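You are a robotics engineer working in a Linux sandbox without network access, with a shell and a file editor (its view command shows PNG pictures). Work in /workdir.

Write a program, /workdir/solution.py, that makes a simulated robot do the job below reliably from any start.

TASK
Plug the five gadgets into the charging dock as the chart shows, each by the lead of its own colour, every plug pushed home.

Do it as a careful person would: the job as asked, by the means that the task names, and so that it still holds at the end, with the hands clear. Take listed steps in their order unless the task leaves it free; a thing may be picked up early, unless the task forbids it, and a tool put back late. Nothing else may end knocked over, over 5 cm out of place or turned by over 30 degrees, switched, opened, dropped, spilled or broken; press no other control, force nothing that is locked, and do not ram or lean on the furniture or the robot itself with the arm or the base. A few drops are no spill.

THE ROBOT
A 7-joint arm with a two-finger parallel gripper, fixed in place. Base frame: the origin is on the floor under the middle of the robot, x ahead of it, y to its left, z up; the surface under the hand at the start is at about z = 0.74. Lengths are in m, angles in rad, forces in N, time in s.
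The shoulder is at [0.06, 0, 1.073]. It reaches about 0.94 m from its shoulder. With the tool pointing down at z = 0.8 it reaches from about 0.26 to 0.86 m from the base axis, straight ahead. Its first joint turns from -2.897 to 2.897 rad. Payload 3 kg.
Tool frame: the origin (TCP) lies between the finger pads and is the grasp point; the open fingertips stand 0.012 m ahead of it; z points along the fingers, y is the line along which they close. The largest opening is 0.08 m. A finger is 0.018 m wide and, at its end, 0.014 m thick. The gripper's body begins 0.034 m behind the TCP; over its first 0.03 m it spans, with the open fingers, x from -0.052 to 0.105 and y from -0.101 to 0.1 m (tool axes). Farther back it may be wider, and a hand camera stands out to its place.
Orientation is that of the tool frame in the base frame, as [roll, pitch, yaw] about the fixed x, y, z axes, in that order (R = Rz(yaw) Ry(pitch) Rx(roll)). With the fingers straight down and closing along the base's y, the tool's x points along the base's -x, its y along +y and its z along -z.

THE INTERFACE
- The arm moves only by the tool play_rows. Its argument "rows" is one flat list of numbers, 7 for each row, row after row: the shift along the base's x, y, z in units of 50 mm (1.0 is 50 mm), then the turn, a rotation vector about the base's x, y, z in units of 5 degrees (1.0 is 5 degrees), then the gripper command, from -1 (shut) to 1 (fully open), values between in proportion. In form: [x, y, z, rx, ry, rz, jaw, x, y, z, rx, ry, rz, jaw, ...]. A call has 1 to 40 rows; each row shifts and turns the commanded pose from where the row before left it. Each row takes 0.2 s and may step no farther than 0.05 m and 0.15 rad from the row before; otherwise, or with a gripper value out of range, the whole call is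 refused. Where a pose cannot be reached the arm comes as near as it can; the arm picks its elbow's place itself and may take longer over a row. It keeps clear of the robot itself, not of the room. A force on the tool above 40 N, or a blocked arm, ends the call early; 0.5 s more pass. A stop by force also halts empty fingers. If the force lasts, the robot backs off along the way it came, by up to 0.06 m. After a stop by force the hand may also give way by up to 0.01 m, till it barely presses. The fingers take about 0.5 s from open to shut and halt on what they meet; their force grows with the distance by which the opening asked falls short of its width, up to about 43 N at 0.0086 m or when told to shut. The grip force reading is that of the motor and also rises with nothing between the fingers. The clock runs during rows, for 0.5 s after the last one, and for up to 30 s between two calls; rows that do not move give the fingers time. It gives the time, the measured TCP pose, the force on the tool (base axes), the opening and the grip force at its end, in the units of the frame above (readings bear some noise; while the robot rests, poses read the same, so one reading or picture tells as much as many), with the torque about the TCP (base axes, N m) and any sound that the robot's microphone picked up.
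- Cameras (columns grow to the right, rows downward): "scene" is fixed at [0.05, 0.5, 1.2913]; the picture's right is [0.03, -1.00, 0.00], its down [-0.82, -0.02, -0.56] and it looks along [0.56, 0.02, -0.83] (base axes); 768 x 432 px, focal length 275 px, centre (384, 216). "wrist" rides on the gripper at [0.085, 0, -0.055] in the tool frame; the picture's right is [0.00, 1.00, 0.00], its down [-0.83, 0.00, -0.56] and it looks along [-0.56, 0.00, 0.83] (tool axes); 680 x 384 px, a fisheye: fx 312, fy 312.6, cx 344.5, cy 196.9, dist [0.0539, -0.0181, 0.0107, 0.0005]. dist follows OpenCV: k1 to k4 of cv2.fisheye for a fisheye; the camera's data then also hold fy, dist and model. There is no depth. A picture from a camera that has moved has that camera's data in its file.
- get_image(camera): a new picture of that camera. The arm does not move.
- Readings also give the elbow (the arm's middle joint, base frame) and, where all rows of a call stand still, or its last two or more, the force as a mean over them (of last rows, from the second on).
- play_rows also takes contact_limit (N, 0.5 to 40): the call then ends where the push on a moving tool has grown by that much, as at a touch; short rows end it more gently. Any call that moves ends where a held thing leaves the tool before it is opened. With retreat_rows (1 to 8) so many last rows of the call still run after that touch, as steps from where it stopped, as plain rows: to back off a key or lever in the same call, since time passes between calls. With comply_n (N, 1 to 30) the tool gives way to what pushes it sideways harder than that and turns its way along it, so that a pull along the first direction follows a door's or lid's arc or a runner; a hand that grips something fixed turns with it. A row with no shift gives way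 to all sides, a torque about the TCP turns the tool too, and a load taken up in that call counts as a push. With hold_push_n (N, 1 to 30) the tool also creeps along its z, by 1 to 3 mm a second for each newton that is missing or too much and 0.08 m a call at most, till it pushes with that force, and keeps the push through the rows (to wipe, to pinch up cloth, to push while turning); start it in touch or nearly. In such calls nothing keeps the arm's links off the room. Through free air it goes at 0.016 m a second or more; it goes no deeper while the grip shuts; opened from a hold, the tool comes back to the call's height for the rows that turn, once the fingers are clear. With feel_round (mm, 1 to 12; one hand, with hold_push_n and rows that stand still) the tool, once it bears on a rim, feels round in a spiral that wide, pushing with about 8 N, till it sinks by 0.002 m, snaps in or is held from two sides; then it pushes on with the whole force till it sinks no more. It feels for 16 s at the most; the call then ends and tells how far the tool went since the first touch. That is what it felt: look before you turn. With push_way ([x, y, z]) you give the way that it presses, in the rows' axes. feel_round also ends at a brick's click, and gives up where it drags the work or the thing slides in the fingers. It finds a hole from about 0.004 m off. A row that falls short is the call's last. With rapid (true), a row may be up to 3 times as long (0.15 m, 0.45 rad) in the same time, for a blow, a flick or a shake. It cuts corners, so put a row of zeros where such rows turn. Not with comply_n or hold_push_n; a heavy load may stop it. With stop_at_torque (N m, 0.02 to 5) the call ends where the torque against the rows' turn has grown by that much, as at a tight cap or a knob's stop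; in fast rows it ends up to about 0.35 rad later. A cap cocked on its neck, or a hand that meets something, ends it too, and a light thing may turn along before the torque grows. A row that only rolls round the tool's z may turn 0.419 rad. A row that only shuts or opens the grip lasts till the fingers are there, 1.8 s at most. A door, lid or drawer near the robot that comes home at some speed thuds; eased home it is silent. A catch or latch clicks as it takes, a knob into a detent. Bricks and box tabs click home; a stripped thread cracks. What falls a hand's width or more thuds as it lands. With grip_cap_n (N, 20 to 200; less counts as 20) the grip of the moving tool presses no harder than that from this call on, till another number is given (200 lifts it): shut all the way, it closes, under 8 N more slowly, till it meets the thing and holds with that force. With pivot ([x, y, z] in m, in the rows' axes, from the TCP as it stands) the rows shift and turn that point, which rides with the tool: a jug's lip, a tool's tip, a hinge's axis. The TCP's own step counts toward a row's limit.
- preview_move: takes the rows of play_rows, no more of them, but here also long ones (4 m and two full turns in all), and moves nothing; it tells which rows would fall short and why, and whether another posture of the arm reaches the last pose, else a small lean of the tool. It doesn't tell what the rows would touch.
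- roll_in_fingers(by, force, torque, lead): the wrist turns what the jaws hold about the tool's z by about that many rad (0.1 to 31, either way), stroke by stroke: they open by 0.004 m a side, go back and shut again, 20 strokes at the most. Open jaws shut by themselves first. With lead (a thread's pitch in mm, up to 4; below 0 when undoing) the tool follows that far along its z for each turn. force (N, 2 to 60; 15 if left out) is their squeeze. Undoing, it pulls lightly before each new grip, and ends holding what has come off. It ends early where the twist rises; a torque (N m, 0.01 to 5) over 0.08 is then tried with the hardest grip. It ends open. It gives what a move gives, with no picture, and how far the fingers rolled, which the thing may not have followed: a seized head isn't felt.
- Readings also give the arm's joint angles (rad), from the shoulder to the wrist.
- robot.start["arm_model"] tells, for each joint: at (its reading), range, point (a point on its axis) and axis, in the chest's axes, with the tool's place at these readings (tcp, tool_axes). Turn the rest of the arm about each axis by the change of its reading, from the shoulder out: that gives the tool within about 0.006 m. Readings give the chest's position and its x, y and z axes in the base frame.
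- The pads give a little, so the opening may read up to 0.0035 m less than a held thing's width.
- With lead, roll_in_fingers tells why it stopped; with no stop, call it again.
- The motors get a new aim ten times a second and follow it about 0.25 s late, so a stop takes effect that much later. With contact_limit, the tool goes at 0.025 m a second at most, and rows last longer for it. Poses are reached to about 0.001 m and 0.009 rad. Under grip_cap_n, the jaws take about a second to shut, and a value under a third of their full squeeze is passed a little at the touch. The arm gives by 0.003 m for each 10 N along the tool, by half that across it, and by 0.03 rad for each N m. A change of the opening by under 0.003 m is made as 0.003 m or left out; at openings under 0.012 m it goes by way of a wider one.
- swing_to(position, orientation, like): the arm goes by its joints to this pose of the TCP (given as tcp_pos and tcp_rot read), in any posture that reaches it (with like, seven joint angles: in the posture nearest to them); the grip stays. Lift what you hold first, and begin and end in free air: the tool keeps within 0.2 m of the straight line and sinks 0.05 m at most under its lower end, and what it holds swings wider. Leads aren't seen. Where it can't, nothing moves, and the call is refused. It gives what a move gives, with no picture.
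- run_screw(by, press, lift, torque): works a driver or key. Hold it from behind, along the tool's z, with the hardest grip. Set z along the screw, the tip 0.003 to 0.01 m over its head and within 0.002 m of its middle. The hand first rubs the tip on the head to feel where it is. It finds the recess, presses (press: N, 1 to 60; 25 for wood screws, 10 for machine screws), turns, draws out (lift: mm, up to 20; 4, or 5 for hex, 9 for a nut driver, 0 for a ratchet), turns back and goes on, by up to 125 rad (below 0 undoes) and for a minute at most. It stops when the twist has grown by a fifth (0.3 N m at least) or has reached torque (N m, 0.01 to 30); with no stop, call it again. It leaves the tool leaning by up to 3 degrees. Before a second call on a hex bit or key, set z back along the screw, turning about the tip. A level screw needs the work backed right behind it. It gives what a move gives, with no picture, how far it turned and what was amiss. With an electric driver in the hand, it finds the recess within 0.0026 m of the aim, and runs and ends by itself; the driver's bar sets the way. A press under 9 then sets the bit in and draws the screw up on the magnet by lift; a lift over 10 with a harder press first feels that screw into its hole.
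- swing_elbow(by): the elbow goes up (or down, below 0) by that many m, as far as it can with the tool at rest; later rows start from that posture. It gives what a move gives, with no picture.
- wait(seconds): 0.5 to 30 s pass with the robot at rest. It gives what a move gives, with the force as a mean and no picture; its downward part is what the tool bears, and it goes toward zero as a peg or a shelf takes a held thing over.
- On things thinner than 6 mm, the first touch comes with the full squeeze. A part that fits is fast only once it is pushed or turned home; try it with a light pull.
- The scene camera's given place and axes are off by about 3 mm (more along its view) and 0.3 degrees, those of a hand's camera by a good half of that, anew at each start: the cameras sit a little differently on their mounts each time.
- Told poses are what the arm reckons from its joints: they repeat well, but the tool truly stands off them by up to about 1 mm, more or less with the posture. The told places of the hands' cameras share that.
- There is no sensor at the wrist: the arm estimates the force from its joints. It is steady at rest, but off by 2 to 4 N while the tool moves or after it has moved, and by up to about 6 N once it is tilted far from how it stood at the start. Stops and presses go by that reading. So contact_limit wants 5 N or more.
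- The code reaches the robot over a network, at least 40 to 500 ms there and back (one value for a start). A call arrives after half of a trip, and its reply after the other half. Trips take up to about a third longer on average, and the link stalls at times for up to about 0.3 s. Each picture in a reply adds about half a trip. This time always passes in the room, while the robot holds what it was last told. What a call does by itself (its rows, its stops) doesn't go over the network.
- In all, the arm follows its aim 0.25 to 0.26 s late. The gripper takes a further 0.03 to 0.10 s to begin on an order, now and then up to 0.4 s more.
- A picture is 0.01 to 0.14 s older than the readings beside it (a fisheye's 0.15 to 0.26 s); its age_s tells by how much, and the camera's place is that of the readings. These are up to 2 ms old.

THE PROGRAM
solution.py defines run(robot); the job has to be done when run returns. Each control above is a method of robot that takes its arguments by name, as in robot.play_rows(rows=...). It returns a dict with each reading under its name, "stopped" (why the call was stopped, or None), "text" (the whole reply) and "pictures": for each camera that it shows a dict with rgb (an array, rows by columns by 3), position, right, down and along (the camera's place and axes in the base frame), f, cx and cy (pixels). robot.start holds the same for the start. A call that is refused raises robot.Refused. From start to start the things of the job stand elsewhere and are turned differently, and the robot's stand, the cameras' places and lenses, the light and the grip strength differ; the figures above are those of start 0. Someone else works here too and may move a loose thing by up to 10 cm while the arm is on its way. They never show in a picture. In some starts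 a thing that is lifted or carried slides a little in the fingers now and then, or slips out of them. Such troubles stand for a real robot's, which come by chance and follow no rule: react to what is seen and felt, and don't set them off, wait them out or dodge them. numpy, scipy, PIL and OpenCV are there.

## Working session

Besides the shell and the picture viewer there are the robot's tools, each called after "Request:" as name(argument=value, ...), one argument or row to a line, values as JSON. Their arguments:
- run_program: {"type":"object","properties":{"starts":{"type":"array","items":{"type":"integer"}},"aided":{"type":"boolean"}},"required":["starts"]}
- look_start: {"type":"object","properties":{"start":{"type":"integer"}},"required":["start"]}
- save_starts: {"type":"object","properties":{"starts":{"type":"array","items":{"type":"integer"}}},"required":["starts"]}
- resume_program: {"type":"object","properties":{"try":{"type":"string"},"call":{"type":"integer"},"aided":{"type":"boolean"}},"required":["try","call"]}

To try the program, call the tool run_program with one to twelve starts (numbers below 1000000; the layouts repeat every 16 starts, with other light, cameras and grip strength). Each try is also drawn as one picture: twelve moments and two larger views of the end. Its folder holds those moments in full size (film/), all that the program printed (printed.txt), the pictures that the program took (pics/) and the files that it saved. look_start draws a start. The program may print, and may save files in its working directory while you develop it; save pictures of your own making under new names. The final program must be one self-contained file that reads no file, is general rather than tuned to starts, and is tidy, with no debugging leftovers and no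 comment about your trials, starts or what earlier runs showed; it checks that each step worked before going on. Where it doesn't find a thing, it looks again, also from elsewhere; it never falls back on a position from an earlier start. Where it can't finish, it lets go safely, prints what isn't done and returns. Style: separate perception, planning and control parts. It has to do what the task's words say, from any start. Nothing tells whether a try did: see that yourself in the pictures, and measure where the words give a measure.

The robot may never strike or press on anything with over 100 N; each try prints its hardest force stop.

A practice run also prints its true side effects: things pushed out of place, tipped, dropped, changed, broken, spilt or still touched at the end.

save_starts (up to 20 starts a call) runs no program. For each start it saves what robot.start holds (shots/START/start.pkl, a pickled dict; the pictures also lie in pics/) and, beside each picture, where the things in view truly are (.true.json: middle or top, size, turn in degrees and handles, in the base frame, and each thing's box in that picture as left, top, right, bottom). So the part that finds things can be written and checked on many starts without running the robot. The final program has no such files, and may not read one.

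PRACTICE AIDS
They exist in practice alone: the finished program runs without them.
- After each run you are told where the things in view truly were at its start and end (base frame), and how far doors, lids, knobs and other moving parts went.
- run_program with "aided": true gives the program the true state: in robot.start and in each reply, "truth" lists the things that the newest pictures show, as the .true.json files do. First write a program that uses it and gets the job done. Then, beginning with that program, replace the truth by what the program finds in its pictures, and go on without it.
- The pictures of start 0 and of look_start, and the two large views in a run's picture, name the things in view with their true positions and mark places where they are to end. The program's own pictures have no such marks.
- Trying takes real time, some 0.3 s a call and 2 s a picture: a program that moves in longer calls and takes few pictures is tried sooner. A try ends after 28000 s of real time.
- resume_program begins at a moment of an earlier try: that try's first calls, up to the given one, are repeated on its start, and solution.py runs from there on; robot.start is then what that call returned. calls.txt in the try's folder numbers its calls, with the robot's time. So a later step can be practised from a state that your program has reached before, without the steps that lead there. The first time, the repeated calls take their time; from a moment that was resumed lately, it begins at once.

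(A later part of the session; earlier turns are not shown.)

```bash
cd /workdir; cat src/b_cam.py src/f_plugs.py
```

```text
# ======================================================================================================
# Perception
# ======================================================================================================

@dataclass
class Lens:
    """What is learnt about the wrist camera: its offset and turn on its mount, and what white looks like."""
    mount: np.ndarray = field(default_factory=lambda: np.zeros(6))
    white: np.ndarray = field(default_factory=lambda: np.full(3, 200.0))


def disc(size):
    return cv2.getStructuringElement(cv2.MORPH_ELLIPSE, (size, size))


def shares_of(image):
    lifted = image + np.float32(0.012)
    return lifted / lifted.sum(2, keepdims=True)


def local_mean(image, weight):
    """For each pixel, the weighted mean colour of its nearer surroundings."""
    stack = np.dstack([image * weight[..., None], weight]).astype(np.float32)
    blurred = cv2.GaussianBlur(stack, (0, 0), 1.5) + 0.02 * cv2.GaussianBlur(stack, (0, 0), 4)
    return blurred[..., :3] / (blurred[..., 3:] + 1e-9)


class View:
    """A picture with its camera."""

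    def __init__(self, picture, lens=None):
        self.rgb = np.ascontiguousarray(picture["rgb"])
        u, _, vt = np.linalg.svd(np.array([picture["right"], picture["down"], picture["along"]], float))
        self.told_place, self.told_axes = np.array(picture["position"], float), u @ vt
        self.focal = np.array([picture["f"], picture.get("fy", picture["f"])], float)
        self.middle = np.array([picture["cx"], picture["cy"]], float)
        self.dist = np.array(picture["dist"], float) if picture.get("model") == "fisheye" else None
        self.use(lens or Lens())

    def use(self, lens):
        self.lens, self.maps = lens, {}
        self.place = self.told_place + lens.mount[:3] @ self.told_axes
        self.axes = turn(lens.mount[3:]) @ self.told_axes

    def _bend(self, angle):
        a2, k = angle * angle, self.dist
        return 1 + a2 * (k[0] + a2 * (k[1] + a2 * (k[2] + a2 * k[3])))

    def project(self, points):
        q = (np.asarray(points, float) - self.place) @ self.axes.T
        if self.dist is None:
            return q[..., :2] / np.maximum(q[..., 2:], 1e-6) * self.focal + self.middle
        r = np.hypot(q[..., 0], q[..., 1])
        angle = np.arctan2(r, q[..., 2])
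        return q[..., :2] * (angle * self._bend(angle) / np.maximum(r, 1e-12))[..., None] * self.focal + self.middle

    def ray(self, pixels):
        m = (np.asarray(pixels, float) - self.middle) / self.focal
        r = np.hypot(m[..., 0], m[..., 1])
        angle = np.arctan(r)
        if self.dist is not None:
            for _ in range(12):
                angle = r / self._bend(angle)
        q = np.concatenate([m * (np.sin(angle) / np.maximum(r, 1e-12))[..., None], np.cos(angle)[..., None]], -1)
        return q @ self.axes

    def on_plane(self, pixels, point, normal=UP):
        ray = self.ray(pixels)
        return self.place + ray * (((point - self.place) @ normal) / (ray @ normal))[..., None]

    def shows(self, points, margin=4):
        p = self.project(points)
        h, w = self.rgb.shape[:2]
        return (p[..., 0] > margin) & (p[..., 0] < w - 1 - margin) & (p[..., 1] > margin) & (p[..., 1] < h - 1 - margin)

    def sample(self, image, points):
        """The image at a two-dimensional array of points in the room; zero outside the picture."""
        p = self.project(points).astype(np.float32)
        return cv2.remap(image, p[..., 0], p[..., 1], cv2.INTER_LINEAR)

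    def _balanced(self):
        if "balanced" not in self.maps:
            smooth = cv2.GaussianBlur(self.rgb.astype(np.float32), (0, 0), 0.7)
            self.maps["balanced"] = smooth / self.lens.white.astype(np.float32)
        return self.maps["balanced"]

    @property
    def light(self):
        """Brightness; the dock's top is about 1."""
        if "light" not in self.maps:
            self.maps["light"] = self._balanced().mean(2)
        return self.maps["light"]

    def colour(self, name):
        """How much each pixel is of this colour rather than of any other or of the room, 0 to 1."""
        if name not in self.maps:
            gloss = np.clip(self.light - 0.7 * BRIGHTNESS[name], 0, GLOSS)
            shares = shares_of(np.maximum(self._balanced() - gloss[..., None], 0))
            own, result = np.array(COLOURS[name]), np.ones(self.rgb.shape[:2], np.float32)
            for other in [c for n, c in COLOURS.items() if n != name] + list(BACKGROUNDS):
                step = (own - other) / ((own - other) @ (own - other))
                result = np.minimum(result, shares @ step.astype(np.float32) - np.float32(step @ other))
            lit = np.clip(self.light / BRIGHTNESS[name] / 0.12 - 1, 0, 1)
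            self.maps[name] = np.clip((result - 0.5) * 1.7 + 0.5, 0, 1) * lit
        return self.maps[name]

    def cover(self, name):
        """The share of each pixel that things of this colour cover: edges are unmixed from what lies either side."""
        if ("cover", name) not in self.maps:
            image, rough = self.rgb.astype(np.float32), self.colour(name)
            body = (rough > 0.5).astype(np.uint8)
            core, near = cv2.erode(body, disc(3)), cv2.dilate(body, disc(5))
            inner = local_mean(image, cv2.erode(body, disc(5)) + 0.02 * core + 0.0005 * body)
            outer = local_mean(image, 1.0 - near)
            ii, oo, io, pi, po = ((a * b).sum(2) for a, b in ((inner, inner), (outer, outer), (inner, outer), (image, inner), (image, outer)))
            own, other = np.maximum(pi * oo - po * io, 0), np.maximum(po * ii - pi * io, 0)
            share = own / (own + other + 1e-3)
            self.maps["cover", name] = np.where(cv2.erode(body, disc(5)), 1, share * near).astype(np.float32)
        return self.maps["cover", name]

    def thin(self, name):
        """Where a line of this colour runs that is too thin to show its colour in full."""
        if ("thin", name) not in self.maps:
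            own, around = (shares_of(image) for image in (self._balanced(), cv2.medianBlur(self.rgb, 13) / self.lens.white))
            ways = [np.array(colour) - around for colour in COLOURS.values()]
            sizes = np.array([np.linalg.norm(way, axis=2) + 1e-6 for way in ways])
            gone = np.array([((own - around) * way).sum(2) for way in ways]) / sizes
            for k, colour in enumerate(COLOURS):
                plain = (gone[k] > 0.3 * sizes[k]) & (sizes[k] > 0.08) & (self.light > 0.25 * BRIGHTNESS[colour])
                self.maps["thin", colour] = plain & (gone[k] > 0.9 * np.linalg.norm(own - around, axis=2))
        return self.maps["thin", name]

    def covered_by(self, things):
        """The pixels of these convex things, each given by its corners."""
        mask = np.zeros(self.rgb.shape[:2], np.uint8)
        for corners in things:
            points = np.vstack([corners, (corners[:, None] + corners[None]).reshape(-1, 3) / 2])
            cv2.fillConvexPoly(mask, cv2.convexHull(np.round(self.project(points)).astype(np.int32)), 1)
        return mask > 0


def sheet(centre, right, up, half_width, half_height, step):
    """A grid of points on a plane, laid out like a picture of it."""
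    nx, ny = int(round(half_width / step)), int(round(half_height / step))
    x, y = np.meshgrid(np.arange(-nx, nx + 1) * step, np.arange(ny, -ny - 1, -1) * step)
    return centre + x[..., None] * right + y[..., None] * up


def meeting_point(views, pixels):
    """Where the rays through these pixels meet, and by how much the worst of them misses."""
    across = [np.eye(3) - np.outer(r, r) for r in (v.ray(p) for v, p in zip(views, pixels))]
    point = np.linalg.lstsq(sum(across), sum(a @ v.place for a, v in zip(across, views)), rcond=None)[0]
    return point, max(np.linalg.norm(a @ (point - v.place)) for a, v in zip(across, views))


WORST_MISFIT = 0.3


def outline_distance(pixels, corners):
    """How far pixels lie outside the convex outline of these corners; negative inside."""
    hull = corners[cv2.convexHull(corners.astype(np.float32), returnPoints=False)[:, 0]]
    edges = np.roll(hull, -1, 0) - hull
    normals = np.column_stack([edges[:, 1], -edges[:, 0]]) / (np.linalg.norm(edges, axis=1, keepdims=True) + 1e-9)
    return (pixels @ normals.T - (normals * hull).sum(1)).max(1)


class Patch:
    """The colour around a plug in one view, to be compared with the model of that plug."""

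    def __init__(self, view, colour, plug, margin):
        self.view = view
        corners = view.project(np.vstack(plug.parts()))
        scale = view.focal[0] / np.linalg.norm(plug.centre - view.place)
        pad, stride = margin * scale, max(1, int(scale / 1400))
        low = np.maximum(corners.min(0) - pad, 0).astype(int)
        high = np.maximum(np.minimum(corners.max(0) + pad, view.rgb.shape[1::-1]).astype(int), low)
        pixels = np.mgrid[low[0]:high[0]:stride, low[1]:high[1]:stride].reshape(2, -1).T
        self.pixels = pixels[outline_distance(pixels, corners) < pad]
        at = (self.pixels[:, 1], self.pixels[:, 0])
        self.seen = view.cover(colour)[at]
        body = (view.cover(colour) > 0.4).astype(np.uint8)
        under_a_cord = cv2.morphologyEx(body, cv2.MORPH_CLOSE, disc(int(0.003 * scale) * 2 + 1)) > body
        self.weight = np.where(under_a_cord[at], 0.3, 1.0)

    def model(self, plug):
        body, boot, tip = (np.clip(0.5 - outline_distance(self.pixels, self.view.project(part)) / 2.5, 0, 1)
                           for part in plug.parts())
        tip_in_front = (self.view.place - plug.centre) @ plug.axis > plug.shape.length / 2
        return np.maximum(body, boot) * (1 - tip * tip_in_front)

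    def errors(self, plug):
        return (self.model(plug) - self.seen) * self.weight

    def misfit(self, plug):
        """The wrongly coloured area as a share of the plug's outline."""
        area = (self.model(plug) * self.weight).sum()
        return float((self.errors(plug) ** 2).sum() / area) if area > 20 else 9.0


def fit_plug(views, colour, guess, spread, margin=0.005):
    """Fits a plug's pose to its colour in these views.

    spread tells how far it may be from the guess: along its own axes (m) and about them (rad), at the point
    by which it is held."""
    patches = [Patch(view, colour, guess, margin) for view in views]

    def pose(x):
        step = (x - 1) * spread
        axes = guess.axes @ turn(step[3:])
        return replace(guess, centre=guess.hold + guess.axes @ step[:3] + HOLD_BEHIND * axes[:, 0], axes=axes)

    def errors(x):
        plug = pose(x)
        return np.concatenate([0.5 * patch.errors(plug) for patch in patches] + [x - 1])

    plug = pose(least_squares(errors, np.ones(6), diff_step=0.01, max_nfev=15, ftol=1e-3).x)
    return replace(plug, misfit=float(np.mean([patch.misfit(plug) for patch in patches])))


def lying(shape, place, heading, floor, on_edge=False, pitch=0.0):
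    """A plug that lies under place, on something at the height of floor. With a pitch, one of its ends is up."""
    x, centre = level(heading), np.array([place[0], place[1], 0.0])
    plug = Plug(shape, centre, np.column_stack([x, np.cross(UP, x), UP]) @ turn([0, -pitch, 0]), on_edge)
    return replace(plug, centre=centre + (floor - plug.bottom) * UP)


def ways_to_lie(shape):
    return [False] if shape.width == shape.thickness else [False, True]


def table_paint(view, bench, colour, step):
    """Where this colour shows, as if it all lay on the table: a grid of points and a mask."""
    site = bench.site
    if ("table", step) not in view.maps:
        grid = sheet(site.at(-0.01, -0.07, 0.004), site.along, site.back, LEAD_LENGTH + 0.02, 0.2, step)
        view.maps["table", step] = grid, view.project(grid).astype(np.float32), ~view.covered_by(bench.coloured_things())
    grid, pixels, free = view.maps["table", step]
    loose = np.maximum(view.cover(colour), view.thin(colour)) * free
    return grid, (cv2.remap(loose, pixels, None, cv2.INTER_LINEAR) > 0.4).astype(np.uint8)


def thick_spots(view, bench, colour):
    """Where this colour is thicker than a cord: the middle and the direction of each spot."""
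    step = 0.0005
    grid, paint = table_paint(view, bench, colour, step)
    thick = cv2.morphologyEx(cv2.morphologyEx(paint, cv2.MORPH_CLOSE, disc(11)), cv2.MORPH_OPEN, disc(15))
    count, labels, stats, _ = cv2.connectedComponentsWithStats(thick)
    spots = [grid[labels == k] for k in range(1, count) if 70e-6 < stats[k, cv2.CC_STAT_AREA] * step ** 2 < 1500e-6]
    return [(points.mean(0), np.linalg.eigh(np.cov(points.T))[1][:, 2]) for points in spots]


def find_plugs(views, bench, colour, shapes):
    """The loose plugs of this colour and of these shapes: the best fit for each shape that is seen."""
    spots = [(view, *spot) for view in views for spot in thick_spots(view, bench, colour)]
    spots.sort(key=lambda s: np.linalg.norm(s[0].place - s[1]))
    fits = []
    for k, (view, place, direction) in enumerate(spots):
        if all(np.linalg.norm(place - earlier[1]) > 0.012 for earlier in spots[:k]):
            poses = [lying(shape, place, sign * direction, bench.site.table, on_edge)
                     for shape in shapes for sign in (1, -1) for on_edge in ways_to_lie(shape)]
            fits += [(k, fit_plug([view], colour, pose, (0.004, 0.002, 0.001, 0.05, 0.07, 0.1), 0.007)) for pose in poses]
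    choices = [[(-1 - i, None)] + [fit for fit in fits if fit[1].shape == shape] for i, shape in enumerate(shapes)]
    distinct = (choice for choice in itertools.product(*choices) if len({k for k, _ in choice}) == len(shapes))
    best = min(distinct, key=lambda choice: sum(plug.misfit if plug else WORST_MISFIT for _, plug in choice))
    return {plug.shape: plug for _, plug in best if plug}


def refit_lying(views, bench, colour, plug):
    """A plug's pose from closer views. It may lie on edge, or be held up by its cord."""
    table = bench.site.table
    poses = [lying(plug.shape, plug.centre, plug.axis, table, on_edge) for on_edge in ways_to_lie(plug.shape)]
    fit = min((fit_plug(views, colour, pose, (0.004, 0.003, 0.005, 0.1, 0.3, 0.1)) for pose in poses), key=lambda p: p.misfit)
    floor = fit.bottom if len(views) > 1 and fit.bottom > table + 0.002 else table
    pitch = fit.pitch * np.clip(np.degrees(abs(fit.pitch)) / 5 - 1, 0, 1)        # a slight one is only noise
    settled = lying(plug.shape, fit.centre, fit.axis, floor, fit.on_edge, pitch)
    if len(views) == 1:
        place = views[0].on_plane(views[0].project(fit.centre), settled.centre)
        settled = replace(settled, centre=place)
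    return replace(settled, misfit=fit.misfit)


def follow_cord(views, bench, colour, plug):
    """Pieces of the cord that lie on the table, from this plug on, each with its distance along the cord."""
    views = sorted(views, key=lambda view: np.linalg.norm(view.place - plug.centre))
    points, second = (grid[paint > 0] for grid, paint in (table_paint(view, bench, colour, 0.001) for view in views[:2]))
    place, way, distance, pieces = plug.centre - 0.016 * plug.axis, -level(plug.axis), 0.016, []
    while distance < 0.22:
        offsets = (points - place) * (1, 1, 0)
        lengths = np.linalg.norm(offsets, axis=1)
        ahead = offsets[(lengths > 0.005) & (lengths < 0.014) & (offsets @ way > 0.7 * lengths)]
        if len(ahead) < 4:
            break
        step = ahead.mean(0)
        place, way, distance = place + step, unit(step), distance + np.linalg.norm(step)
        if np.linalg.norm((second - place)[:, :2], axis=1).min(initial=1.0) < 0.005:
            pieces.append((lying(CORD, place - HOLD_BEHIND * way, -way, bench.site.table), distance))
    return pieces


def clutter(views, bench):
    """Points on the leads that lie about, each from the view that is nearest to it."""
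    points = []
    for view, colour in itertools.product(views, COLOURS):
        grid, paint = table_paint(view, bench, colour, 0.001)
        thick = cv2.morphologyEx(paint, cv2.MORPH_OPEN, disc(7))
        found = (grid + 0.005 * thick[..., None] * UP)[::2, ::2][paint[::2, ::2] > 0]
        for middle, direction in thick_spots(view, bench, colour):      # a plug's metal tip has no colour
            found = np.vstack([found, sheet(middle + 0.003 * UP, direction, np.cross(UP, direction), 0.027, 0.003, 0.003).reshape(-1, 3)])
        distances = [np.linalg.norm(found - other.place, axis=1) for other in views]
        points.append(found[np.argmin(distances, 0) == views.index(view)])
    return np.vstack(points)


def crossings_over(views, bench, colour, plug):
    """How often the lead of this plug passes under other leads."""
    view = min(views, key=lambda v: np.linalg.norm(v.place - plug.centre))
    grid, own = table_paint(view, bench, colour, 0.001)
    others = np.max([table_paint(view, bench, other, 0.001)[1] for other in COLOURS if other != colour], 0)
    heaps = cv2.connectedComponents(own | cv2.dilate(others, disc(7)))[1]
    under_plug = heaps[np.linalg.norm(grid - plug.centre, axis=2) < 0.008].max()
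    areas = cv2.connectedComponentsWithStats(own * (heaps == under_plug))[2][1:, cv2.CC_STAT_AREA]
    return int((areas > 40).sum()) - 1
```

```bash
cd /workdir; cat src/c_dock.py src/d_gadgets.py; cat dev/d1.py dev/build.py dev/ov.py dev/sl dev/last.py; python3 dev/ov.py 048_start42 048_start45 048_start47 2>&1 | head -70
```

```text
DOCK_MATCH = 0.57


def dock_template(step):
    """The dock from above (white top, dark slots, grey digits, dark surround) and where that holds."""
    grid = sheet(np.zeros(2), np.array([1.0, 0]), np.array([0, 1.0]), 0.108, 0.108, step)
    x, y = grid[..., 0], grid[..., 1]
    left, right, front, back = DOCK_TOP
    look = ((x > left) & (x < right) & (y > front) & (y < back)).astype(np.float32)
    for k in range(-2, 3):
        look[(abs(x - k * SLOT_PITCH) < 0.0066) & (abs(y) < 0.0028)] = 0
        look[(abs(x - k * SLOT_PITCH) < 0.005) & (abs(y - DIGIT_ROW) < 0.009)] = 0.4
    mask = (x > left - 0.009) & (x < right + 0.009) & (y > front - 0.009) & (y < back + 0.009)
    return ((look - look[mask].mean()) * mask).astype(np.float32), mask.astype(np.float32)


def find_dock(view, around, reach):
    """The best match for the dock within reach of a point: a rough Site and the match's score."""
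    step = 0.002
    centre = np.array([around[0], around[1], TABLE_Z + DOCK_HEIGHT])
    grid = sheet(centre, np.array([1.0, 0, 0]), np.array([0, 1.0, 0]), reach + 0.108, reach + 0.108, step)
    whiteness = np.log(view.sample(view.rgb, grid).min(2).astype(np.float32) + 15)
    look, mask = dock_template(step)
    half = look.shape[0] // 2

    def match(degrees):
        warp = cv2.getRotationMatrix2D((half, half), degrees, 1)
        t, m = (cv2.warpAffine(a, warp, a.shape) for a in (look, mask))
        total, squares = (cv2.matchTemplate(a, m, cv2.TM_CCORR) for a in (whiteness, whiteness ** 2))
        spread = np.maximum(squares - total ** 2 / m.sum(), 0) + 0.01 * m.sum()
        score = cv2.matchTemplate(whiteness, t, cv2.TM_CCORR) / np.sqrt(spread * (t * t).sum())
        _, best, _, (i, j) = cv2.minMaxLoc(score)
        return best, degrees, i, j

    rough = max(match(a) for a in range(-180, 180, 3))[1]
    score, degrees, i, j = max(match(rough + a) for a in np.arange(-2, 2.1, 0.5))
    return Site(grid[j + half, i + half].copy(), np.radians(degrees)), score


def find_hole(view, guess, site, size, reach):
    """A dark hole of this size in a level top near guess: its middle's pixel and a score. None if unclear."""
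    step, border = 0.00025, 0.0025
    half = np.array(size) / 2 + border
    grid = sheet(guess, site.along, site.back, half[0] + reach, half[1] + reach, step)
    if not view.shows(grid[[0, 0, -1, -1], [0, -1, 0, -1]]).all():
        return None
    offsets = sheet(np.zeros(2), np.array([1.0, 0]), np.array([0, 1.0]), half[0], half[1], step)
    look = np.clip((np.abs(offsets) - np.array(size) / 2).max(2) / 0.001 + 0.5, 0, 1).astype(np.float32)
    score = cv2.matchTemplate(view.sample(view.light, grid), look, cv2.TM_CCOEFF_NORMED)
    _, best, _, (i, j) = cv2.minMaxLoc(score)
    if best < 0.6 or not (0 < i < score.shape[1] - 1 and 0 < j < score.shape[0] - 1):
        return None
    weight = np.clip(score - 0.9 * best, 0, None)
    rows, columns = np.indices(score.shape)
    i, j = (columns * weight).sum() / weight.sum(), (rows * weight).sum() / weight.sum()
    shift = (i - (score.shape[1] - 1) / 2) * site.along - (j - (score.shape[0] - 1) / 2) * site.back
    return view.project(guess + shift * step), best


def white_of(views, site):
    """The colour of the dock's top, between its slots."""
    spots = np.array([[site.at((k + 0.5) * SLOT_PITCH, b, DOCK_HEIGHT) for k in range(-2, 2)] for b in (-0.02, -0.01, 0)])
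    seen = [v.sample(v.rgb, spots)[v.shows(spots)] for v in views]
    seen = np.concatenate(seen).astype(float)
    light = seen.mean(1)
    usable = (light > 0.6 * np.median(light)) & (seen.max(1) < 250)
    return np.median(seen[usable if usable.sum() > 5 else light > 0], 0)


def calibrate(views, site):
    """Fits the dock's frame and the wrist camera's mount to the slots in several views.

    Returns the site, the lens and the number of slot sightings that agree with them."""
    lens = Lens(white=white_of(views, site))

    def model(x):
        fitted = Lens(x[4:], lens.white)
        for view in views:
            view.use(fitted)
        return Site(x[:3], x[3]), fitted

    def errors(x):
        fitted = model(x)[0]
        seen = [view.project(fitted.slot(k)) - pixel for view, k, pixel in sightings]
        return np.concatenate(seen + [[(fitted.table - TABLE_Z) / 0.0008], x[4:7] / 0.004, x[7:] / 0.007])

    x = np.r_[site.origin, site.yaw, np.zeros(6)]
    for reach in (0.007, 0.0025):
        site = model(x)[0]
        sightings = [(view, k, hole[0]) for view in views for k in range(1, 6)
                     if (hole := find_hole(view, site.slot(k), site, WIDE.hole, reach))]
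        if len(sightings) < 6:
            return site, lens, 0
        x = least_squares(errors, x, x_scale=0.001, loss="soft_l1", f_scale=0.5).x
    agree = int((np.linalg.norm(errors(x)[:-7].reshape(-1, 2), axis=1) < 1.5).sum())
    return *model(x), agree


def find_socket(views, site, colour):
    """The socket in the top of the gadget of this colour, or None."""
    step, back = 0.001, 0.078
    best = (0.0, None)
    for height in np.arange(0.06, 0.15, 0.0015):
        grid = sheet(site.at(0, back, height), site.along, site.back, 0.2, 0.016, step)
        scores = []
        for view in views:
            paint, light = view.sample(view.colour(colour), grid), view.sample(view.light, grid)
            rim_paint, rim_light = ((135 * cv2.blur(a, (15, 9)) - 55 * cv2.blur(a, (11, 5))) / 80 for a in (paint, light))
            scores.append(rim_paint ** 2 * np.clip(1 - cv2.blur(light, (5, 3)) / (rim_light + 0.01), 0, 1))
        score = np.sqrt(np.clip(scores, 0, None)).mean(0)
        score[:7], score[-7:] = 0, 0
        if score.max() > best[0]:
            best = (score.max(), grid[np.unravel_index(score.argmax(), score.shape)])
    if best[0] < 0.3:
        return None
    found = []
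    for shape in (SMALL_FLAT, SMALL_ROUND):
        seen = [(view, *hole) for view in views if (hole := find_hole(view, best[1], site, shape.hole, 0.003))]
        if len(seen) >= 2:
            place, miss = meeting_point([s[0] for s in seen], [s[1] for s in seen])
            if miss < 0.0015:
                found.append((sum(s[2] for s in seen), Socket(place, shape)))
    return max(found, key=lambda f: f[0])[1] if found else None


import pickle,base64,traceback
np.set_printoptions(precision=1,suppress=True,linewidth=200)
DEV={'calls':0,'job':None,'truth':None,'log':open('log.txt','w'),'pic':0}
def _f(a):
    j=DEV['job']
    if isinstance(a,Plug):
        k=('W' if a.shape==WIDE else 'r' if a.shape==SMALL_ROUND else 'c' if a.shape==CORD else 's')+('E' if a.on_edge else '')
        if np.linalg.norm(a.centre)<0.1: return '%s a=%.1f yaw=%.1f hold%s tip%s m%.2f'%(k,hold_angle(a),np.degrees(a.axis[1]),a.hold*1000,a.tip*1000,a.misfit)
        s=j.bench.site; return '%s %s hd%.0f p%.0f m%.2f'%(k,s.local(a.centre)*1000,np.degrees(np.arctan2(a.axis@s.along,-a.axis@s.back)),np.degrees(a.axis[2]),a.misfit)
    if isinstance(a,np.ndarray): return str(a*1000 if np.abs(a).max()<0.2 else a)
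    if isinstance(a,(float,np.floating)): return '%.1fmm'%(a*1000) if abs(a)<0.05 else '%.2f'%a
    return str(a)
def note(*a):
    DEV['log'].write('[%d t%.0f p%d] '%(DEV['calls'],DEV.get('t',0),DEV['pic'])+' '.join(_f(x) for x in a)+'\n'); DEV['log'].flush()
    if a[0] in ('JAM',): DEV['job'].robot.get_image(camera='wrist')
    pass
class Spy:
    def __init__(s,r): s.r=r; s.start=r.start; s.Refused=r.Refused
    def __getattr__(s,n):
        def f(**k):
            o=getattr(s.r,n)(**k); DEV['calls']+=1; DEV['t']=o.get('time',DEV.get('t',0)); DEV['pic']+=n=='get_image'
            if n=='get_image' and o.get('truth') and DEV.get('h') and DEV['h'].grip is not None:
                h=DEV['h']; nm=('wide ' if h.grip.shape==WIDE else 'small ')+h.colour+' plug'
                for t in o['truth']:
                    if t['name']==nm: note('   truth hold~',(np.array(t['centre'])-h.arm.position)@h.arm.axes,'site',h.bench.site.local(np.array(t['centre']))*1000,'tilt',t['tilt'],'yaw',t['yaw'],'lean',tool_lean(h.arm.axes),'foot',t['foot_top_z'])
            if o.get('stopped') and not (k.get('contact_limit',99)<8): note('STOP',o['stopped'][:100],o['wrist_force'])
            if 'out of reach' in (o.get('text') or ''): note('SHORT',[l for l in o['text'].split('\n') if 'reach' in l],o['joint angles'])
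            if 'thud' in (o.get('text') or ''): note('THUD')
            return o
        return f
_hi=Handling.__init__
def _h(s,*a): _hi(s,*a); DEV['h']=s
Handling.__init__=_h
_g=Handling.give_up
def _gu(s):
    r=s.arm.robot; r.get_image(camera='wrist'); r.get_image(camera='scene'); _g(s)
Handling.give_up=_gu
def save(job):
    pickle.dump((job.bench.site.origin,job.bench.site.yaw,job.arm.lens.mount,job.arm.lens.white),open('cal.pkl','wb'))
    pickle.dump(dict(calls=DEV['calls'],origin=job.bench.site.origin,yaw=job.bench.site.yaw,mount=job.arm.lens.mount,white=job.arm.lens.white,chart=job.chart,camera=job.arm.camera,
      sockets={c:(s.place,s.shape==SMALL_ROUND) for c,s in job.bench.sockets.items()},seated=[(s.place,s.shape==WIDE,s.shape==SMALL_ROUND) for s in job.bench.seated],model=job.arm.kinematics.__dict__),open('state%d.pkl'%DEV['calls'],'wb'))
def load(robot):
    st=pickle.loads(base64.b64decode(STATE)); DEV['calls']=st['calls']
    Kinematics.__init__=lambda s,start: s.__dict__.update(st['model'])
    robot.start=robot.wait(seconds=0.5); robot.start['pictures']=robot.get_image(camera='wrist')['pictures']; job=DEV['job']=Job(robot)
    job.arm.camera=st.get('camera',job.arm.camera)
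    job.arm.lens=Lens(st['mount'],st['white']); job.chart=st['chart']; job.arm.set_jaws(job.arm.opening)
    job.bench=Bench(Site(st['origin'],st['yaw']),{c:Socket(p,SMALL_ROUND if r else SMALL_FLAT) for c,(p,r) in st['sockets'].items()},
        [Socket(p,WIDE if w else SMALL_ROUND if r else SMALL_FLAT) for p,w,r in st['seated']])
    job.survey=lambda:None
    return job
_pn=Job.plug_in_next
def _p(job):
    save(job); DEV['n']=DEV.get('n',0)+1
    if DEV['n']>NPLUGS: raise Setback('dev limit')
    _pn(job)
Job.plug_in_next=_p
def run(robot):
    robot=Spy(robot)
    job=DEV['job']=load(robot) if STATE else Job(robot)
    try: job.do()
    except Exception:
        note(traceback.format_exc()); print('CRASH',traceback.format_exc()[-300:])
    if job.bench: save(job); print('seated',len(job.bench.seated),'attempts',DEV.get('n'))
"""build.py            -> clean solution;  build.py N [state.pkl] -> with dev harness"""
import glob,sys,base64,re
src=''.join(open(f).read() for f in sorted(glob.glob('/workdir/src/[a-y]_*.py')))
if len(sys.argv)>1:
    extra=open('/workdir/dev/d1.py').read()+'NPLUGS=%s\n'%sys.argv[1]
    extra+='STATE=%r\n'%(base64.b64encode(open(glob.glob(sys.argv[2])[0],'rb').read()) if len(sys.argv)>2 else None)
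    src=src.rstrip()+'\n\n\n'+extra
else:
    src=re.sub(r'(?m)^ *note\(.*\n','',src).rstrip()+'\n'
compile(src,'solution.py','exec')
open('/workdir/solution.py','w').write(src)
"""ov.py RUN... : a line per attempt"""
import sys,re,glob
for run in sys.argv[1:]:
  for d in sorted(glob.glob(f'/workdir/runs/{run}*')):
    print('==',d.split('/')[-1]); cur=''
    for l in open(d+'/log.txt'):
        m=re.match(r'\[(\d+) t(\d+) p(\d+)\] +(\S+) ?(.*)',l)
        if not m: continue
        c,t,p,k,r=m.groups(); r=re.sub(r'\[ +','[',re.sub(r' +',' ',r)); r0=re.sub(r'(\d)\.\d*',r'\1',r)
        if k=='next':
            print(cur) if cur else 0; cur=f'{c}p{p} '+re.sub(r' m0$| p-?0','',re.sub(r' -?\d+ ?\]',']',r0))
        elif k=='over': cur+=' >'+' '.join(re.findall(r'^(\w+) .*? (p-?\d+)',r0)[0])
        elif k=='shut': cur+=' |%s %s'%(re.findall(r'a=(-?\d+)',r)[0],re.findall(r'([\d.]+)mm',r)[-1])
        elif k=='pressed': cur+=' P'
        elif k=='along': cur+='(%s)'%r.split('mm')[0]
        elif k=='prop': cur+=' %s%s'%('D' if ' 33.6]' in r or ' 34' in r.split(']')[0][-6:] else 'T',r.split(']')[1].split()[0])
        elif k=='leaning': cur+='L'
        elif k=='down' and (x:=re.match(r'([\d.]+)mm',r)) and float(x[1])>1.2: cur+=' dn'+x[1]
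        elif k=='pivoted': cur+=' ~'+re.findall(r'a=(-?\d+)',r)[0]
        elif k=='hover': taps=0; cur+=' H'
        elif k=='tap': cur+='.'
        elif k=='home': cur+=' HOME'+('' if 'True' in r else '(nosnap)')
        elif k=='SETBACK': cur+=f' !{c} '+r.replace('the ','')[:34]
        elif k=='STOP': cur+=' STOP'
        elif k in('JAM','THUD','SHORT','tow','pulled','laid','again','regrip','stuck'): cur+=' '+k
        elif k=='seat': pass
    print(cur)
#!/bin/bash
# sl RUN FROM TO : log lines between calls
awk -v a=$2 -v b=$3 '{c=substr($1,2)+0; if (c>=a && c<=b) print}' /workdir/runs/$1*/log.txt | sed -E 's/ +/ /g; s/\[ /[/g; s/ t[0-9]+ / /; s/ m0.00//; s/ foot .*//' | cut -c1-${4:-170}
"""last.py RUN COLS p1 p2 ...  (p = running number of get_image in the log, negative from the end)"""
import cv2,glob,numpy as np,sys
from mont import mont
run,cols,idx=sys.argv[1],int(sys.argv[2]),[int(v) for v in sys.argv[3:]]
d=glob.glob(f'/workdir/runs/{run}*')[0]
f=sorted(glob.glob(d+'/pics/*.png'),key=lambda p:int(p.split('/')[-1].split('_')[0]))
f=[p for p in f if int(p.split('/')[-1].split('_')[0])>0]
ims=[]
for k in idx:
    p=f[k] if k<0 else f[k-1]
    i=cv2.imread(p)
    if 'scene' in p: i=cv2.resize(i[90:320,200:608],(680,384),interpolation=cv2.INTER_CUBIC)
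    i=np.clip(i*min(2.5,110/i.mean()),0,255).astype(np.uint8); cv2.putText(i,'p%d'%k,(5,20),0,0.6,(0,255,255),1); ims.append(i)
mont(ims,cols,'/workdir/dev/a.png')
== 048_start42
32p8 green W [47 -175] hd-104 >W p0 |44 15.0(8.6) D-5 ~30 laid H. HOME
92p15 green sE [68 -168] hd13 >sE p-2 |44 7.0(7.0) D-5 ~36 D-5 ~34 D-5 ~32 D-5 !159 there is no free way for plug
175p25 green s [-42 -141] hd27 >s p0 |52 13.1(7.4) STOP P |50 7.0(7.0) D0 ~35 D-5 ~29 T-5 ~29 T-5 ~29 !256 plug would not turn in fingers
272p37 green s [11 -152] hd68 >sE p0 |59 13.4(5.8) P |50 7.0(6.1) D0 ~36 D-5 ~29 D-5 ~28 H. HOME
364p47 pink W [-185 -89] hd86 >W p0 |44 15.0(9.0) T4 ~29 laid H.. HOME
424p54 pink sE [102 -115] hd15 >sE p-17 |54 7.0(4.3) D4 ~37 D-5 ~36 D-5 ~32 H. JAM JAM HOME
519p65 blue W [-177 -180] hd76 >W p0 |44 15.0(8.1) T4 ~28 laid H laid HL.... HOME
597p73 blue sE [51 -120] hd21 >sE p-17 |55 7.0(4.9) D4 ~38 D-5 ~37 D-5 ~33 D-5 !667 there is no free way for plug
683p83 blue sE [20 -130] hd-38 >s p-21 |54 13.1(4.8) P |50 13.1(5.3) P |50 11.5(-4.4) !711 plug is not held squarely by its r
726p92 blue s [59 -135] hd-45 >s p0 |59 11.5(6.9) D9 ~35 H. HOME
782p99 red W [-78 -128] hd94 >W p0 |44 15.0(8.3) T4 ~32 laid H. HOME
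839p106 red r [39 -121] hd23 >r p0 |66 8.6 P |51 8.6(6.0) D0 ~41 H. HOME
898p113 yellow W [134 -125] hd-64 >W p0 |44 15.0(8.1) T4 ~32 laid H laid H laid H laid !970 plug did not go into hole again
== 048_start45
26p7 red W [-72 -134] hd121 >W p0 |44 15.1(9.2) T4 ~23 laid H.. HOME
86p14 red r [3 -124] hd33 >r p-14 |52 8.6(6.3) D0 ~37 H. HOME
142p21 pink W [-158 -116] hd95 >W p0 |51 15.1(7.9) D-5 ~26 laid H....... HL. HOME
227p29 pink s [84 -88] hd-0 >s p-16 |58 11.5(4.8) D9 STOP !249 plug was held up on its way STOP
263p35 pink s [38 -63] hd-67 p-1 !263 hand has no room round plug regrip pulled laid HL...... STOP JAM STOP STOP JAM !324 hand has no room at socket SHORT
340p44 blue W [-229 -123] hd92 >W p0 |43 15.1(8.2) T4 ~29 laid H. HOME
397p51 blue s [-22 -125] hd-6 >s p-10 |54 11.5(6.1) D4 ~32 H. HOME
452p58 yellow W [188 -19] hd-79 >W p0 dn2.3 dn1.7 |44 14.8(10.9) P |50 14.8(9.8) T9 ~27 !488 it is not clear how plug sits in f
502p66 yellow W [240 -150] hd-74 p-1 >W p-18 |50 15.1(7.0) D-5 ~28 laid H.. HOME
564p73 yellow s [0 -183] hd-30 >s p-1 THUD |76 11.2 P |50 11.5(7.1) D0 ~20 H....... HL. HOME
647p81 green W [121 -144] hd-53 >W p0 |43 14.8(10.5) P |50 14.8(9.9) |43 15.1(9.3) T4 ~33 laid H. HOME
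715p90 green s [-31 -127] hd4 >s p-3 |57 11.5(5.6) D9 ~32 H.. HOME
== 048_start47
27p7 green W [88 -170] hd-80 >W p0 |44 15.3(7.8) T4 ~28 laid H. HOME
84p14 green s [15 -120] hd21 >s p-19 |53 11.7(6.2) D0 ~31 H.. HOME
143p21 pink W [-197 -111] hd85 >W p0 |44 15.3(8.8) T4 ~34 laid H....... HL. HOME
230p29 pink sE [117 -108] hd13 >sE p-18 |54 7.2(4.3) D4 ~34 D-5 ~32 D-5 ~34 D-5 ~32 !309 plug would not turn in fingers
325p40 pink s [-19 -135] hd23 >s p-1 |58 11.7(6.3) D9 ~30 H. HOME
380p47 blue W [-180 -192] hd86 >W p0 |43 15.0(9.0) T4 ~30 laid H. HOME
440p54 blue sE [46 -111] hd21 >sE p-17 |55 7.2(4.6) D4 ~39 D-5 ~34 D-5 ~31 D-5 ~31 !519 plug would not turn in fingers
535p65 blue s [71 -161] hd68 >s p-23 |51 11.7(5.6) D0 ~26 H. HOME
590p72 red W [-75 -120] hd120 >W p0 |44 15.0(9.5) T4 ~33 laid H....... HL.. HOME
677p80 red r [42 -119] hd35 >r p0 |72 8.7 P |50 8.7(6.0) D0 ~36 H. HOME
736p87 yellow W [146 -82] hd-95 >W p0 |44 15.0(8.8) T4 ~27 laid H. HOME
794p94 yellow s [92 -117] hd8 >s p-16 |55 11.7(5.0) D4 ~20 H. HOME
```

```bash
cd /workdir/dev; cp -r ../src src_old5; cat st7.py st4.py ed.py; python3 st7.py 047_start19 048_start42 048_start45 048_start47 2>&1 | cut -c1-150 | head -70
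```

```text
"""pivot statistics"""
import sys,re,glob
for run in sys.argv[1:]:
  for d in sorted(glob.glob(f'/workdir/runs/{run}*')):
    print('==',d.split('/')[-1]); cur=None; before=None
    for l in open(d+'/log.txt'):
        m=re.match(r'\[(\d+) t(\d+) p(\d+)\] +(\S+) ?(.*)',l)
        if not m: continue
        c,t,p,k,r=m.groups(); r=re.sub(r'\[ +','[',re.sub(r' +',' ',r))
        if k=='along': before=re.search(r'(\w+) a=([-\d.]+).*?(hold\[.*?\])',r).groups()
        if k=='prop': cur='%s %s a%s %s %s t%s by%s '%(c,*before,'D' if '33.6' in r else 'T',*r.split(']')[1].split()[:2]); F=[]
        if k=='stroked' and cur:
            v=[float(x) for x in r.split('[')[1].split(']')[0].split()]; F.append('%.0f/%.0f'%((v[0]**2+v[1]**2)**.5,v[2]))
        if k=='pivoted' and cur:
            before=re.search(r'(\w+) a=([-\d.]+).*?(hold\[.*?\])',r).groups(); print(cur,' '.join(F),'->',before[1],before[2]); cur=None
import re,glob,sys
for d in sorted(glob.glob('/workdir/runs/%s*'%sys.argv[1])):
    L=open(d+'/log.txt').read().split('\n'); o=[]
    for i,l in enumerate(L):
        if ' hover ' in l and 'truth' in L[i-1]:
            k=[x for x in L[:i] if ' pivoted ' in x or ' pulled ' in x][-1]
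            kind=re.search(r'pivoted (\w+) a=(\d+)',k); j=L.index(k)
            t0=re.search(r'tilt (\d+) .*lean ([\d.]+)',L[j-2]) if kind else None
            n=0
            for x in L[i:]:
                n+=' tap ' in x
                if 'home' in x or 'SETBACK' in x: break
            if kind and t0: o.append('%s%s/%d m%s t%s n%d%s'%(kind[1],kind[2],int(t0[1])-float(t0[2]),re.search(r'hover (\S+)mm',l)[1],re.search(r'tilt (\d+)',L[i-1])[1],n,'' if 'home' in x else '!'))
    print(d[-2:],' | '.join(o))
def sub(f,a,b,n=1):
    f='/workdir/src/'+f; s=open(f).read(); assert s.count(a)>=1,(f,a); open(f,'w').write(s.replace(a,b) if n==0 else s.replace(a,b,n))
def between(f,a,b,new):
    f='/workdir/src/'+f; s=open(f).read(); i=s.index(a); j=s.index(b,i+1) if b else len(s); open(f,'w').write(s[:i]+new+s[j:])
== 047_start19
104 s a55.9 hold[-6.2 -0.3 7.1] D t4 by-29  4/12 2/10 2/9 1/10 4/10 -> 13.1 hold[-9.5 -0.3 2.7]
165 W a44.1 hold[-5.8 -0.3 9.8] T t4 by-18  3/12 2/10 0/12 -> 27.2 hold[-9.2 -0. 9.4]
== 048_start42
47 W a44.1 hold[-6.1 0.3 10. ] D t-5 by-18  3/10 5/7 4/5 -> 30.1 hold[-6.3 0.1 8.7]
107 sE a44.3 hold[-4.8 -0.1 8.2] D t-5 by-20  6/12 5/9 4/8 -> 36.2 hold[-4.8 0. 6.9]
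124 sE a36.2 hold[-4.8 0. 6.9] D t-5 by-12  3/8 2/6 -> 34.4 hold[-5.1 0.1 6.3]
139 sE a34.4 hold[-5.1 0.1 6.3] D t-5 by-10  4/9 5/7 -> 32.0 hold[-5.3 0.1 6.2]
196 sE a50.9 hold[-3.9 0.2 9. ] D t0 by-26  4/8 5/8 5/7 5/9 -> 35.4 hold[-3.3 0.3 6.4]
214 sE a35.4 hold[-3.3 0.3 6.4] D t-5 by-11  4/8 3/7 -> 29.3 hold[-3.7 0.2 6.3]
229 sE a29.3 hold[-3.7 0.2 6.3] T t-5 by-5  5/9 -> 29.9 hold[-3.3 0.3 5.9]
243 sE a29.9 hold[-3.3 0.3 5.9] T t-5 by-5  3/12 -> 29.4 hold[-2.9 0.3 5.5]
293 sE a50.7 hold[-4.9 0.1 7.7] D t0 by-26  6/11 6/11 4/6 5/7 -> 36.1 hold[-5.1 0.2 4.5]
311 sE a36.1 hold[-5.1 0.2 4.5] D t-5 by-14  4/8 4/7 3/8 -> 29.0 hold[-4.7 0.1 5.4]
328 sE a29.0 hold[-4.7 0.1 5.4] D t-5 by-4  1/9 -> 28.2 hold[-3.9 0.2 4.8]
379 W a44.2 hold[-5.3 0. 10.5] T t4 by-18  5/10 5/10 5/7 -> 29.1 hold[-7.3 0.4 9.6]
439 sE a54.6 hold[-5.4 0.1 5. ] D t4 by-28  4/9 5/9 5/9 4/8 4/6 -> 37.0 hold[-3.9 0.2 2.4]
457 sE a37.0 hold[-3.9 0.2 2.4] D t-5 by-11  4/9 5/7 -> 36.7 hold[-2.4 0.1 2.9]
473 sE a36.7 hold[-2.4 0.1 2.9] D t-5 by-10  4/8 4/10 -> 32.7 hold[-2.6 0.1 2.6]
534 W a44.2 hold[-5.3 0. 9.1] T t4 by-18  5/11 6/8 4/10 -> 28.6 hold[-6.5 0.3 8.3]
612 sE a55.3 hold[-4.2 0.1 5.1] D t4 by-29  5/12 6/12 6/12 5/8 4/9 -> 38.6 hold[-4.5 0.1 2.4]
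631 sE a38.6 hold[-4.5 0.1 2.4] D t-5 by-12  3/12 4/9 -> 37.2 hold[-4.7 0.1 2.1]
647 sE a37.2 hold[-4.7 0.1 2.1] D t-5 by-11  5/9 4/7 -> 33.1 hold[-4.1 0.1 1. ]
741 s a59.3 hold[-4.9 -0.4 9.3] D t9 by-33  4/13 3/12 3/12 4/10 2/7 -> 35.5 hold[-6.1 0.2 7.3]
797 W a44.2 hold[-6.2 -0. 9.6] T t4 by-18  6/12 4/10 4/7 -> 32.8 hold[-9.2 0.2 9.2]
858 r a51.0 hold[-8.8 0.1 9. ] D t0 by-24  4/11 5/8 5/8 5/8 -> 41.6 hold[-8.1 0.2 7.2]
913 W a44.1 hold[-5.3 0.3 9. ] T t4 by-18  6/10 6/10 4/9 -> 32.7 hold[-5.7 0.1 8.2]
== 048_start45
41 W a44.0 hold[-4.7 0.3 10.7] T t4 by-17  3/10 2/11 3/7 -> 23.5 hold[-7.3 0.4 10.8]
102 r a52.9 hold[-3.6 0.3 7.6] D t0 by-26  5/7 5/9 6/7 5/6 -> 37.0 hold[-2.6 0.1 4.6]
157 W a51.9 hold[-5.4 0.1 9.7] D t-5 by-25  4/6 3/10 2/8 2/7 -> 26.1 hold[-7.7 0.1 9.5]
355 W a43.9 hold[-6. 0.2 9.4] T t4 by-17  2/14 2/12 0/10 -> 29.6 hold[-8.6 0.4 8.8]
412 s a54.4 hold[-5.5 0. 7.6] D t4 by-28  5/12 7/11 7/10 4/12 5/11 -> 32.7 hold[-7. 0.2 6.5]
471 W a50.6 hold[-1.8 0.2 12.4] T t9 by-24  3/11 5/10 3/7 3/8 -> 27.6 hold[-6.7 0.1 11.8]
517 W a50.4 hold[-5.7 0.2 8.3] D t-5 by-24  6/9 4/9 6/5 5/5 -> 28.4 hold[-4.7 0.2 4.9]
584 s a50.8 hold[-6. 0.1 8.6] D t0 by-24  6/9 6/8 4/5 4/9 -> 20.6 hold[-6.8 0.2 9.2]
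673 W a43.8 hold[-4.2 -0. 10.7] T t4 by-17  2/9 4/11 3/9 -> 33.6 hold[-5.8 0. 10. ]
730 s a57.7 hold[-6.9 0.3 8. ] D t9 by-31  7/14 8/13 7/12 2/8 4/10 -> 32.1 hold[-8.3 0.3 5.6]
== 048_start47
42 W a44.1 hold[-6.2 -0. 8.9] T t4 by-18  4/10 5/9 3/10 -> 28.8 hold[-8. -0.2 8.1]
99 s a53.7 hold[-5.1 -0.2 7.5] D t0 by-27  4/8 3/6 2/7 2/5 -> 31.3 hold[-6. -0.1 5.4]
158 W a44.0 hold[-5.5 -0.2 10.3] T t4 by-17  3/10 2/12 1/10 -> 34.1 hold[-6.9 0.1 9.7]
245 sE a54.3 hold[-5.6 -0.1 5.1] D t4 by-28  4/10 4/11 4/10 3/7 2/7 -> 34.2 hold[-6.1 -0.2 1.6]
264 sE a34.2 hold[-6.1 -0.2 1.6] D t-5 by-8  4/10 2/10 -> 32.9 hold[-6.2 -0.2 1.1]
280 sE a32.9 hold[-6.2 -0.2 1.1] D t-5 by-6  4/6 -> 34.1 hold[-6.4 -0.2 1.1]
294 sE a34.1 hold[-6.4 -0.2 1.1] D t-5 by-8  3/7 3/8 -> 32.2 hold[-6.4 -0.2 0.7]
340 s a58.8 hold[-6.3 -0.1 8.8] D t9 by-32  3/12 3/9 3/10 1/8 2/4 -> 30.8 hold[-8.9 -0. 6.5]
395 W a43.7 hold[-5.1 -0.2 10.3] T t4 by-17  2/12 1/12 2/12 -> 30.2 hold[-7.6 0. 9.3]
455 sE a55.1 hold[-5.5 -0. 5.6] D t4 by-29  6/10 5/10 3/10 3/7 2/6 -> 39.4 hold[-5.6 -0.1 2.2]
473 sE a39.4 hold[-5.6 -0.1 2.2] D t-5 by-13  3/7 2/7 -> 34.2 hold[-5.2 0. 0.7]
488 sE a34.2 hold[-5.2 0. 0.7] D t-5 by-10  3/10 3/8 -> 31.3 hold[-5.8 -0.1 0. ]
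504 sE a31.3 hold[-5.8 -0.1 0. ] D t-5 by-7  2/9 4/11 -> 31.7 hold[-6.2 -0.1 0. ]
551 s a51.1 hold[-5.9 -0.2 6.5] D t0 by-25  4/8 2/8 2/8 1/5 -> 26.2 hold[-5.8 -0.1 3.5]
605 W a44.2 hold[-4.9 0. 11.3] T t4 by-18  4/12 3/12 3/10 -> 33.9 hold[-5.5 -0.1 9.7]
696 r a50.9 hold[-6.5 -0.2 7.7] D t0 by-24  3/8 3/8 2/8 2/6 -> 36.7 hold[-5.6 -0.2 4.6]
751 W a44.4 hold[-4.8 0. 10. ] T t4 by-18  5/12 4/12 3/12 -> 27.9 hold[-7.2 -0.1 9.6]
809 s a55.7 hold[-7.3 -0.4 7.1] D t4 by-29  3/10 2/9 2/7 1/4 1/8 -> 20.4 hold[-7.5 -0.4 2.6]
```

```bash
cd /workdir/dev; ./sl 048_start47 230 275 200; cat ../src/m_kin.py | sed -n 1,72p
```

```text
[230 p29] next pink sE [117. -108.3 6.1] hd13 p0 m0.15
[237 p31] over sE [117.2 -108.8 9.8] hd12 p-18 m0.06 23.94 21.5mm
[240 p31] down -0.6mm 23.89 21.5mm
[241 p31] shut sE a=54.3 yaw=0.1 hold[-5.7 -0. 5. ] tip[16.8 0. 21.2] 23.89 7.2mm 31.20
[243 p32] truth hold~ [0.3 -0.4 8.8] site [118.2 -106.7 9.1] tilt 76 yaw 103.00 lean 23.89
[243 p32] along 4.3mm 154 sE a=54.3 yaw=0.1 hold[-5.6 -0.1 5.1] tip[16.9 -0.1 21.3]
[245 p32] prop [30. -21. 33.6] 4 -28 touch -1.0mm
[248 p32] stroked 12.33 [3.5 -0.5 10.1]
[249 p32] stroked 10.07 [4.2 0.7 10.7]
[250 p32] stroked 9.00 [3.9 0.6 9.8]
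[251 p32] stroked 9.00 [2.5 -0.1 6.7]
[253 p32] stroked 9.00 [1.5 0.7 7.4]
[262 p33] truth hold~ [-3.2 -0.8 7.9] site [-27.7 -74.3 23.1] tilt 60 yaw 120.00 lean 24.01
[262 p33] expected sE a=26.0 yaw=0.1 hold[-5.8 -0.1 4.4] tip[6.4 -0.1 29.3]
[262 p33] pivoted sE a=34.2 yaw=0.1 hold[-6.1 -0.2 1.6] tip[9.5 -0.2 24.6] 7.2mm [-0.1 -0.5 -0.3 -0.8]
[264 p33] prop [-30. -21. 33.6] -5 -8 touch -0.6mm
[268 p33] stroked 9.36 [3.5 -0.6 10.1]
[269 p33] stroked 9.00 [1.1 -2. 9.5]
# ======================================================================================================
# Planning
# ======================================================================================================

class Kinematics:
    """The arm's joints, from the model that the robot tells."""

    def __init__(self, start):
        model, chest = start["arm_model"], np.array(start["chest axes"], float).T
        origin = np.array(start["chest position"], float)
        self.rest, self.limits = np.array(model["at"]), np.array(model["range"])
        self.limits[3, 0] = max(self.limits[3, 0], 0.7)         # the elbow stays a little bent
        self.axes = np.array([unit(chest @ a) for a in model["axis"]])
        self.points = np.array(model["point"]) @ chest.T + origin
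        self.tcp, self.tool = chest @ model["tcp"] + origin, chest @ np.array(model["tool_axes"]).T

    def forward(self, joints):
        """The TCP, the tool's axes, and each joint's axis and a point on it."""
        r, t, axes, points = np.eye(3), np.zeros(3), [], []
        steps = Rotation.from_rotvec(self.axes * (joints - self.rest)[:, None]).as_matrix()
        for axis, point, step in zip(self.axes, self.points, steps):
            axes.append(r @ axis)
            points.append(r @ point + t)
            t, r = t + r @ (point - step @ point), r @ step
        return r @ self.tcp + t, r @ self.tool, np.array(axes), np.array(points)

    def plain_posture(self, position, axes):
        """Elbow up, facing the position, with the last joint turned the way that its range allows."""
        offset = position - self.points[0]
        joints = np.array([np.arctan2(offset[1], offset[0]), 0.4, 0, 1.9, 0, 0.85, 0])
        flat, heading = self.forward(joints)[1], level(axes[:, 0])
        middle = self.limits[6].mean()
        twist = np.arctan2(heading @ flat[:, 1], heading @ flat[:, 0])
        joints[6] = (twist - middle + np.pi) % (2 * np.pi) - np.pi + middle
        return joints

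    def solve(self, position, axes):
        """Joint angles near the plain posture that reach this pose, or None."""
        low, high = self.limits[:, 0] + 0.06, self.limits[:, 1] - 0.06
        joints = np.clip(self.plain_posture(position, axes), low, high)
        for _ in range(40):
            tcp, tool, joint_axes, points = self.forward(joints)
            error = np.r_[position - tcp, 0.3 * turn_between(tool, axes)]
            if np.linalg.norm(error) < 5e-4:
                return joints if abs(joints[0]) < 2.0 else None         # farther round, the elbow meets the robot's body
            jacobian = np.vstack([np.cross(joint_axes, tcp - points).T, 0.3 * joint_axes.T])
            for _ in range(3):
                step = jacobian.T @ np.linalg.solve(jacobian @ jacobian.T + 2e-4 * np.eye(6), error)
                stuck = ((joints <= low) & (step < 0)) | ((joints >= high) & (step > 0))
                if not stuck.any():
                    break
                jacobian[:, stuck] = 0
            joints = np.clip(joints + step * min(1.0, 0.3 / max(np.abs(step).max(), 1e-9)), low, high)
        return None

    def heading_change(self, from_position, from_axes, to_position, to_axes):
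        """The turn about the vertical between two poses, the way round that the last joint can go."""
        a, b = self.plain_posture(from_position, from_axes), self.plain_posture(to_position, to_axes)
        return (b[0] - a[0]) - (b[6] - a[6])

    def line(self, start, goal, step=0.03):
        """Poses on the straight way from one pose to another, at most a row apart."""
        (p0, r0), (p1, r1) = start, goal
        swing = self.heading_change(p0, r0, p1, r1)
        rest = turn_between(r0, turn(-swing * UP) @ r1)
        count = int(max(1, np.ceil(np.linalg.norm(p1 - p0) / step), np.ceil((abs(swing) + np.linalg.norm(rest)) / 0.13)))
        return [(p0 + (p1 - p0) * s, turn(swing * s * UP) @ turn(rest * s) @ r0) for s in np.arange(1, count + 1) / count]

    def reaches(self, *poses):
        return all(self.solve(*pose) is not None for pose in poses)
```

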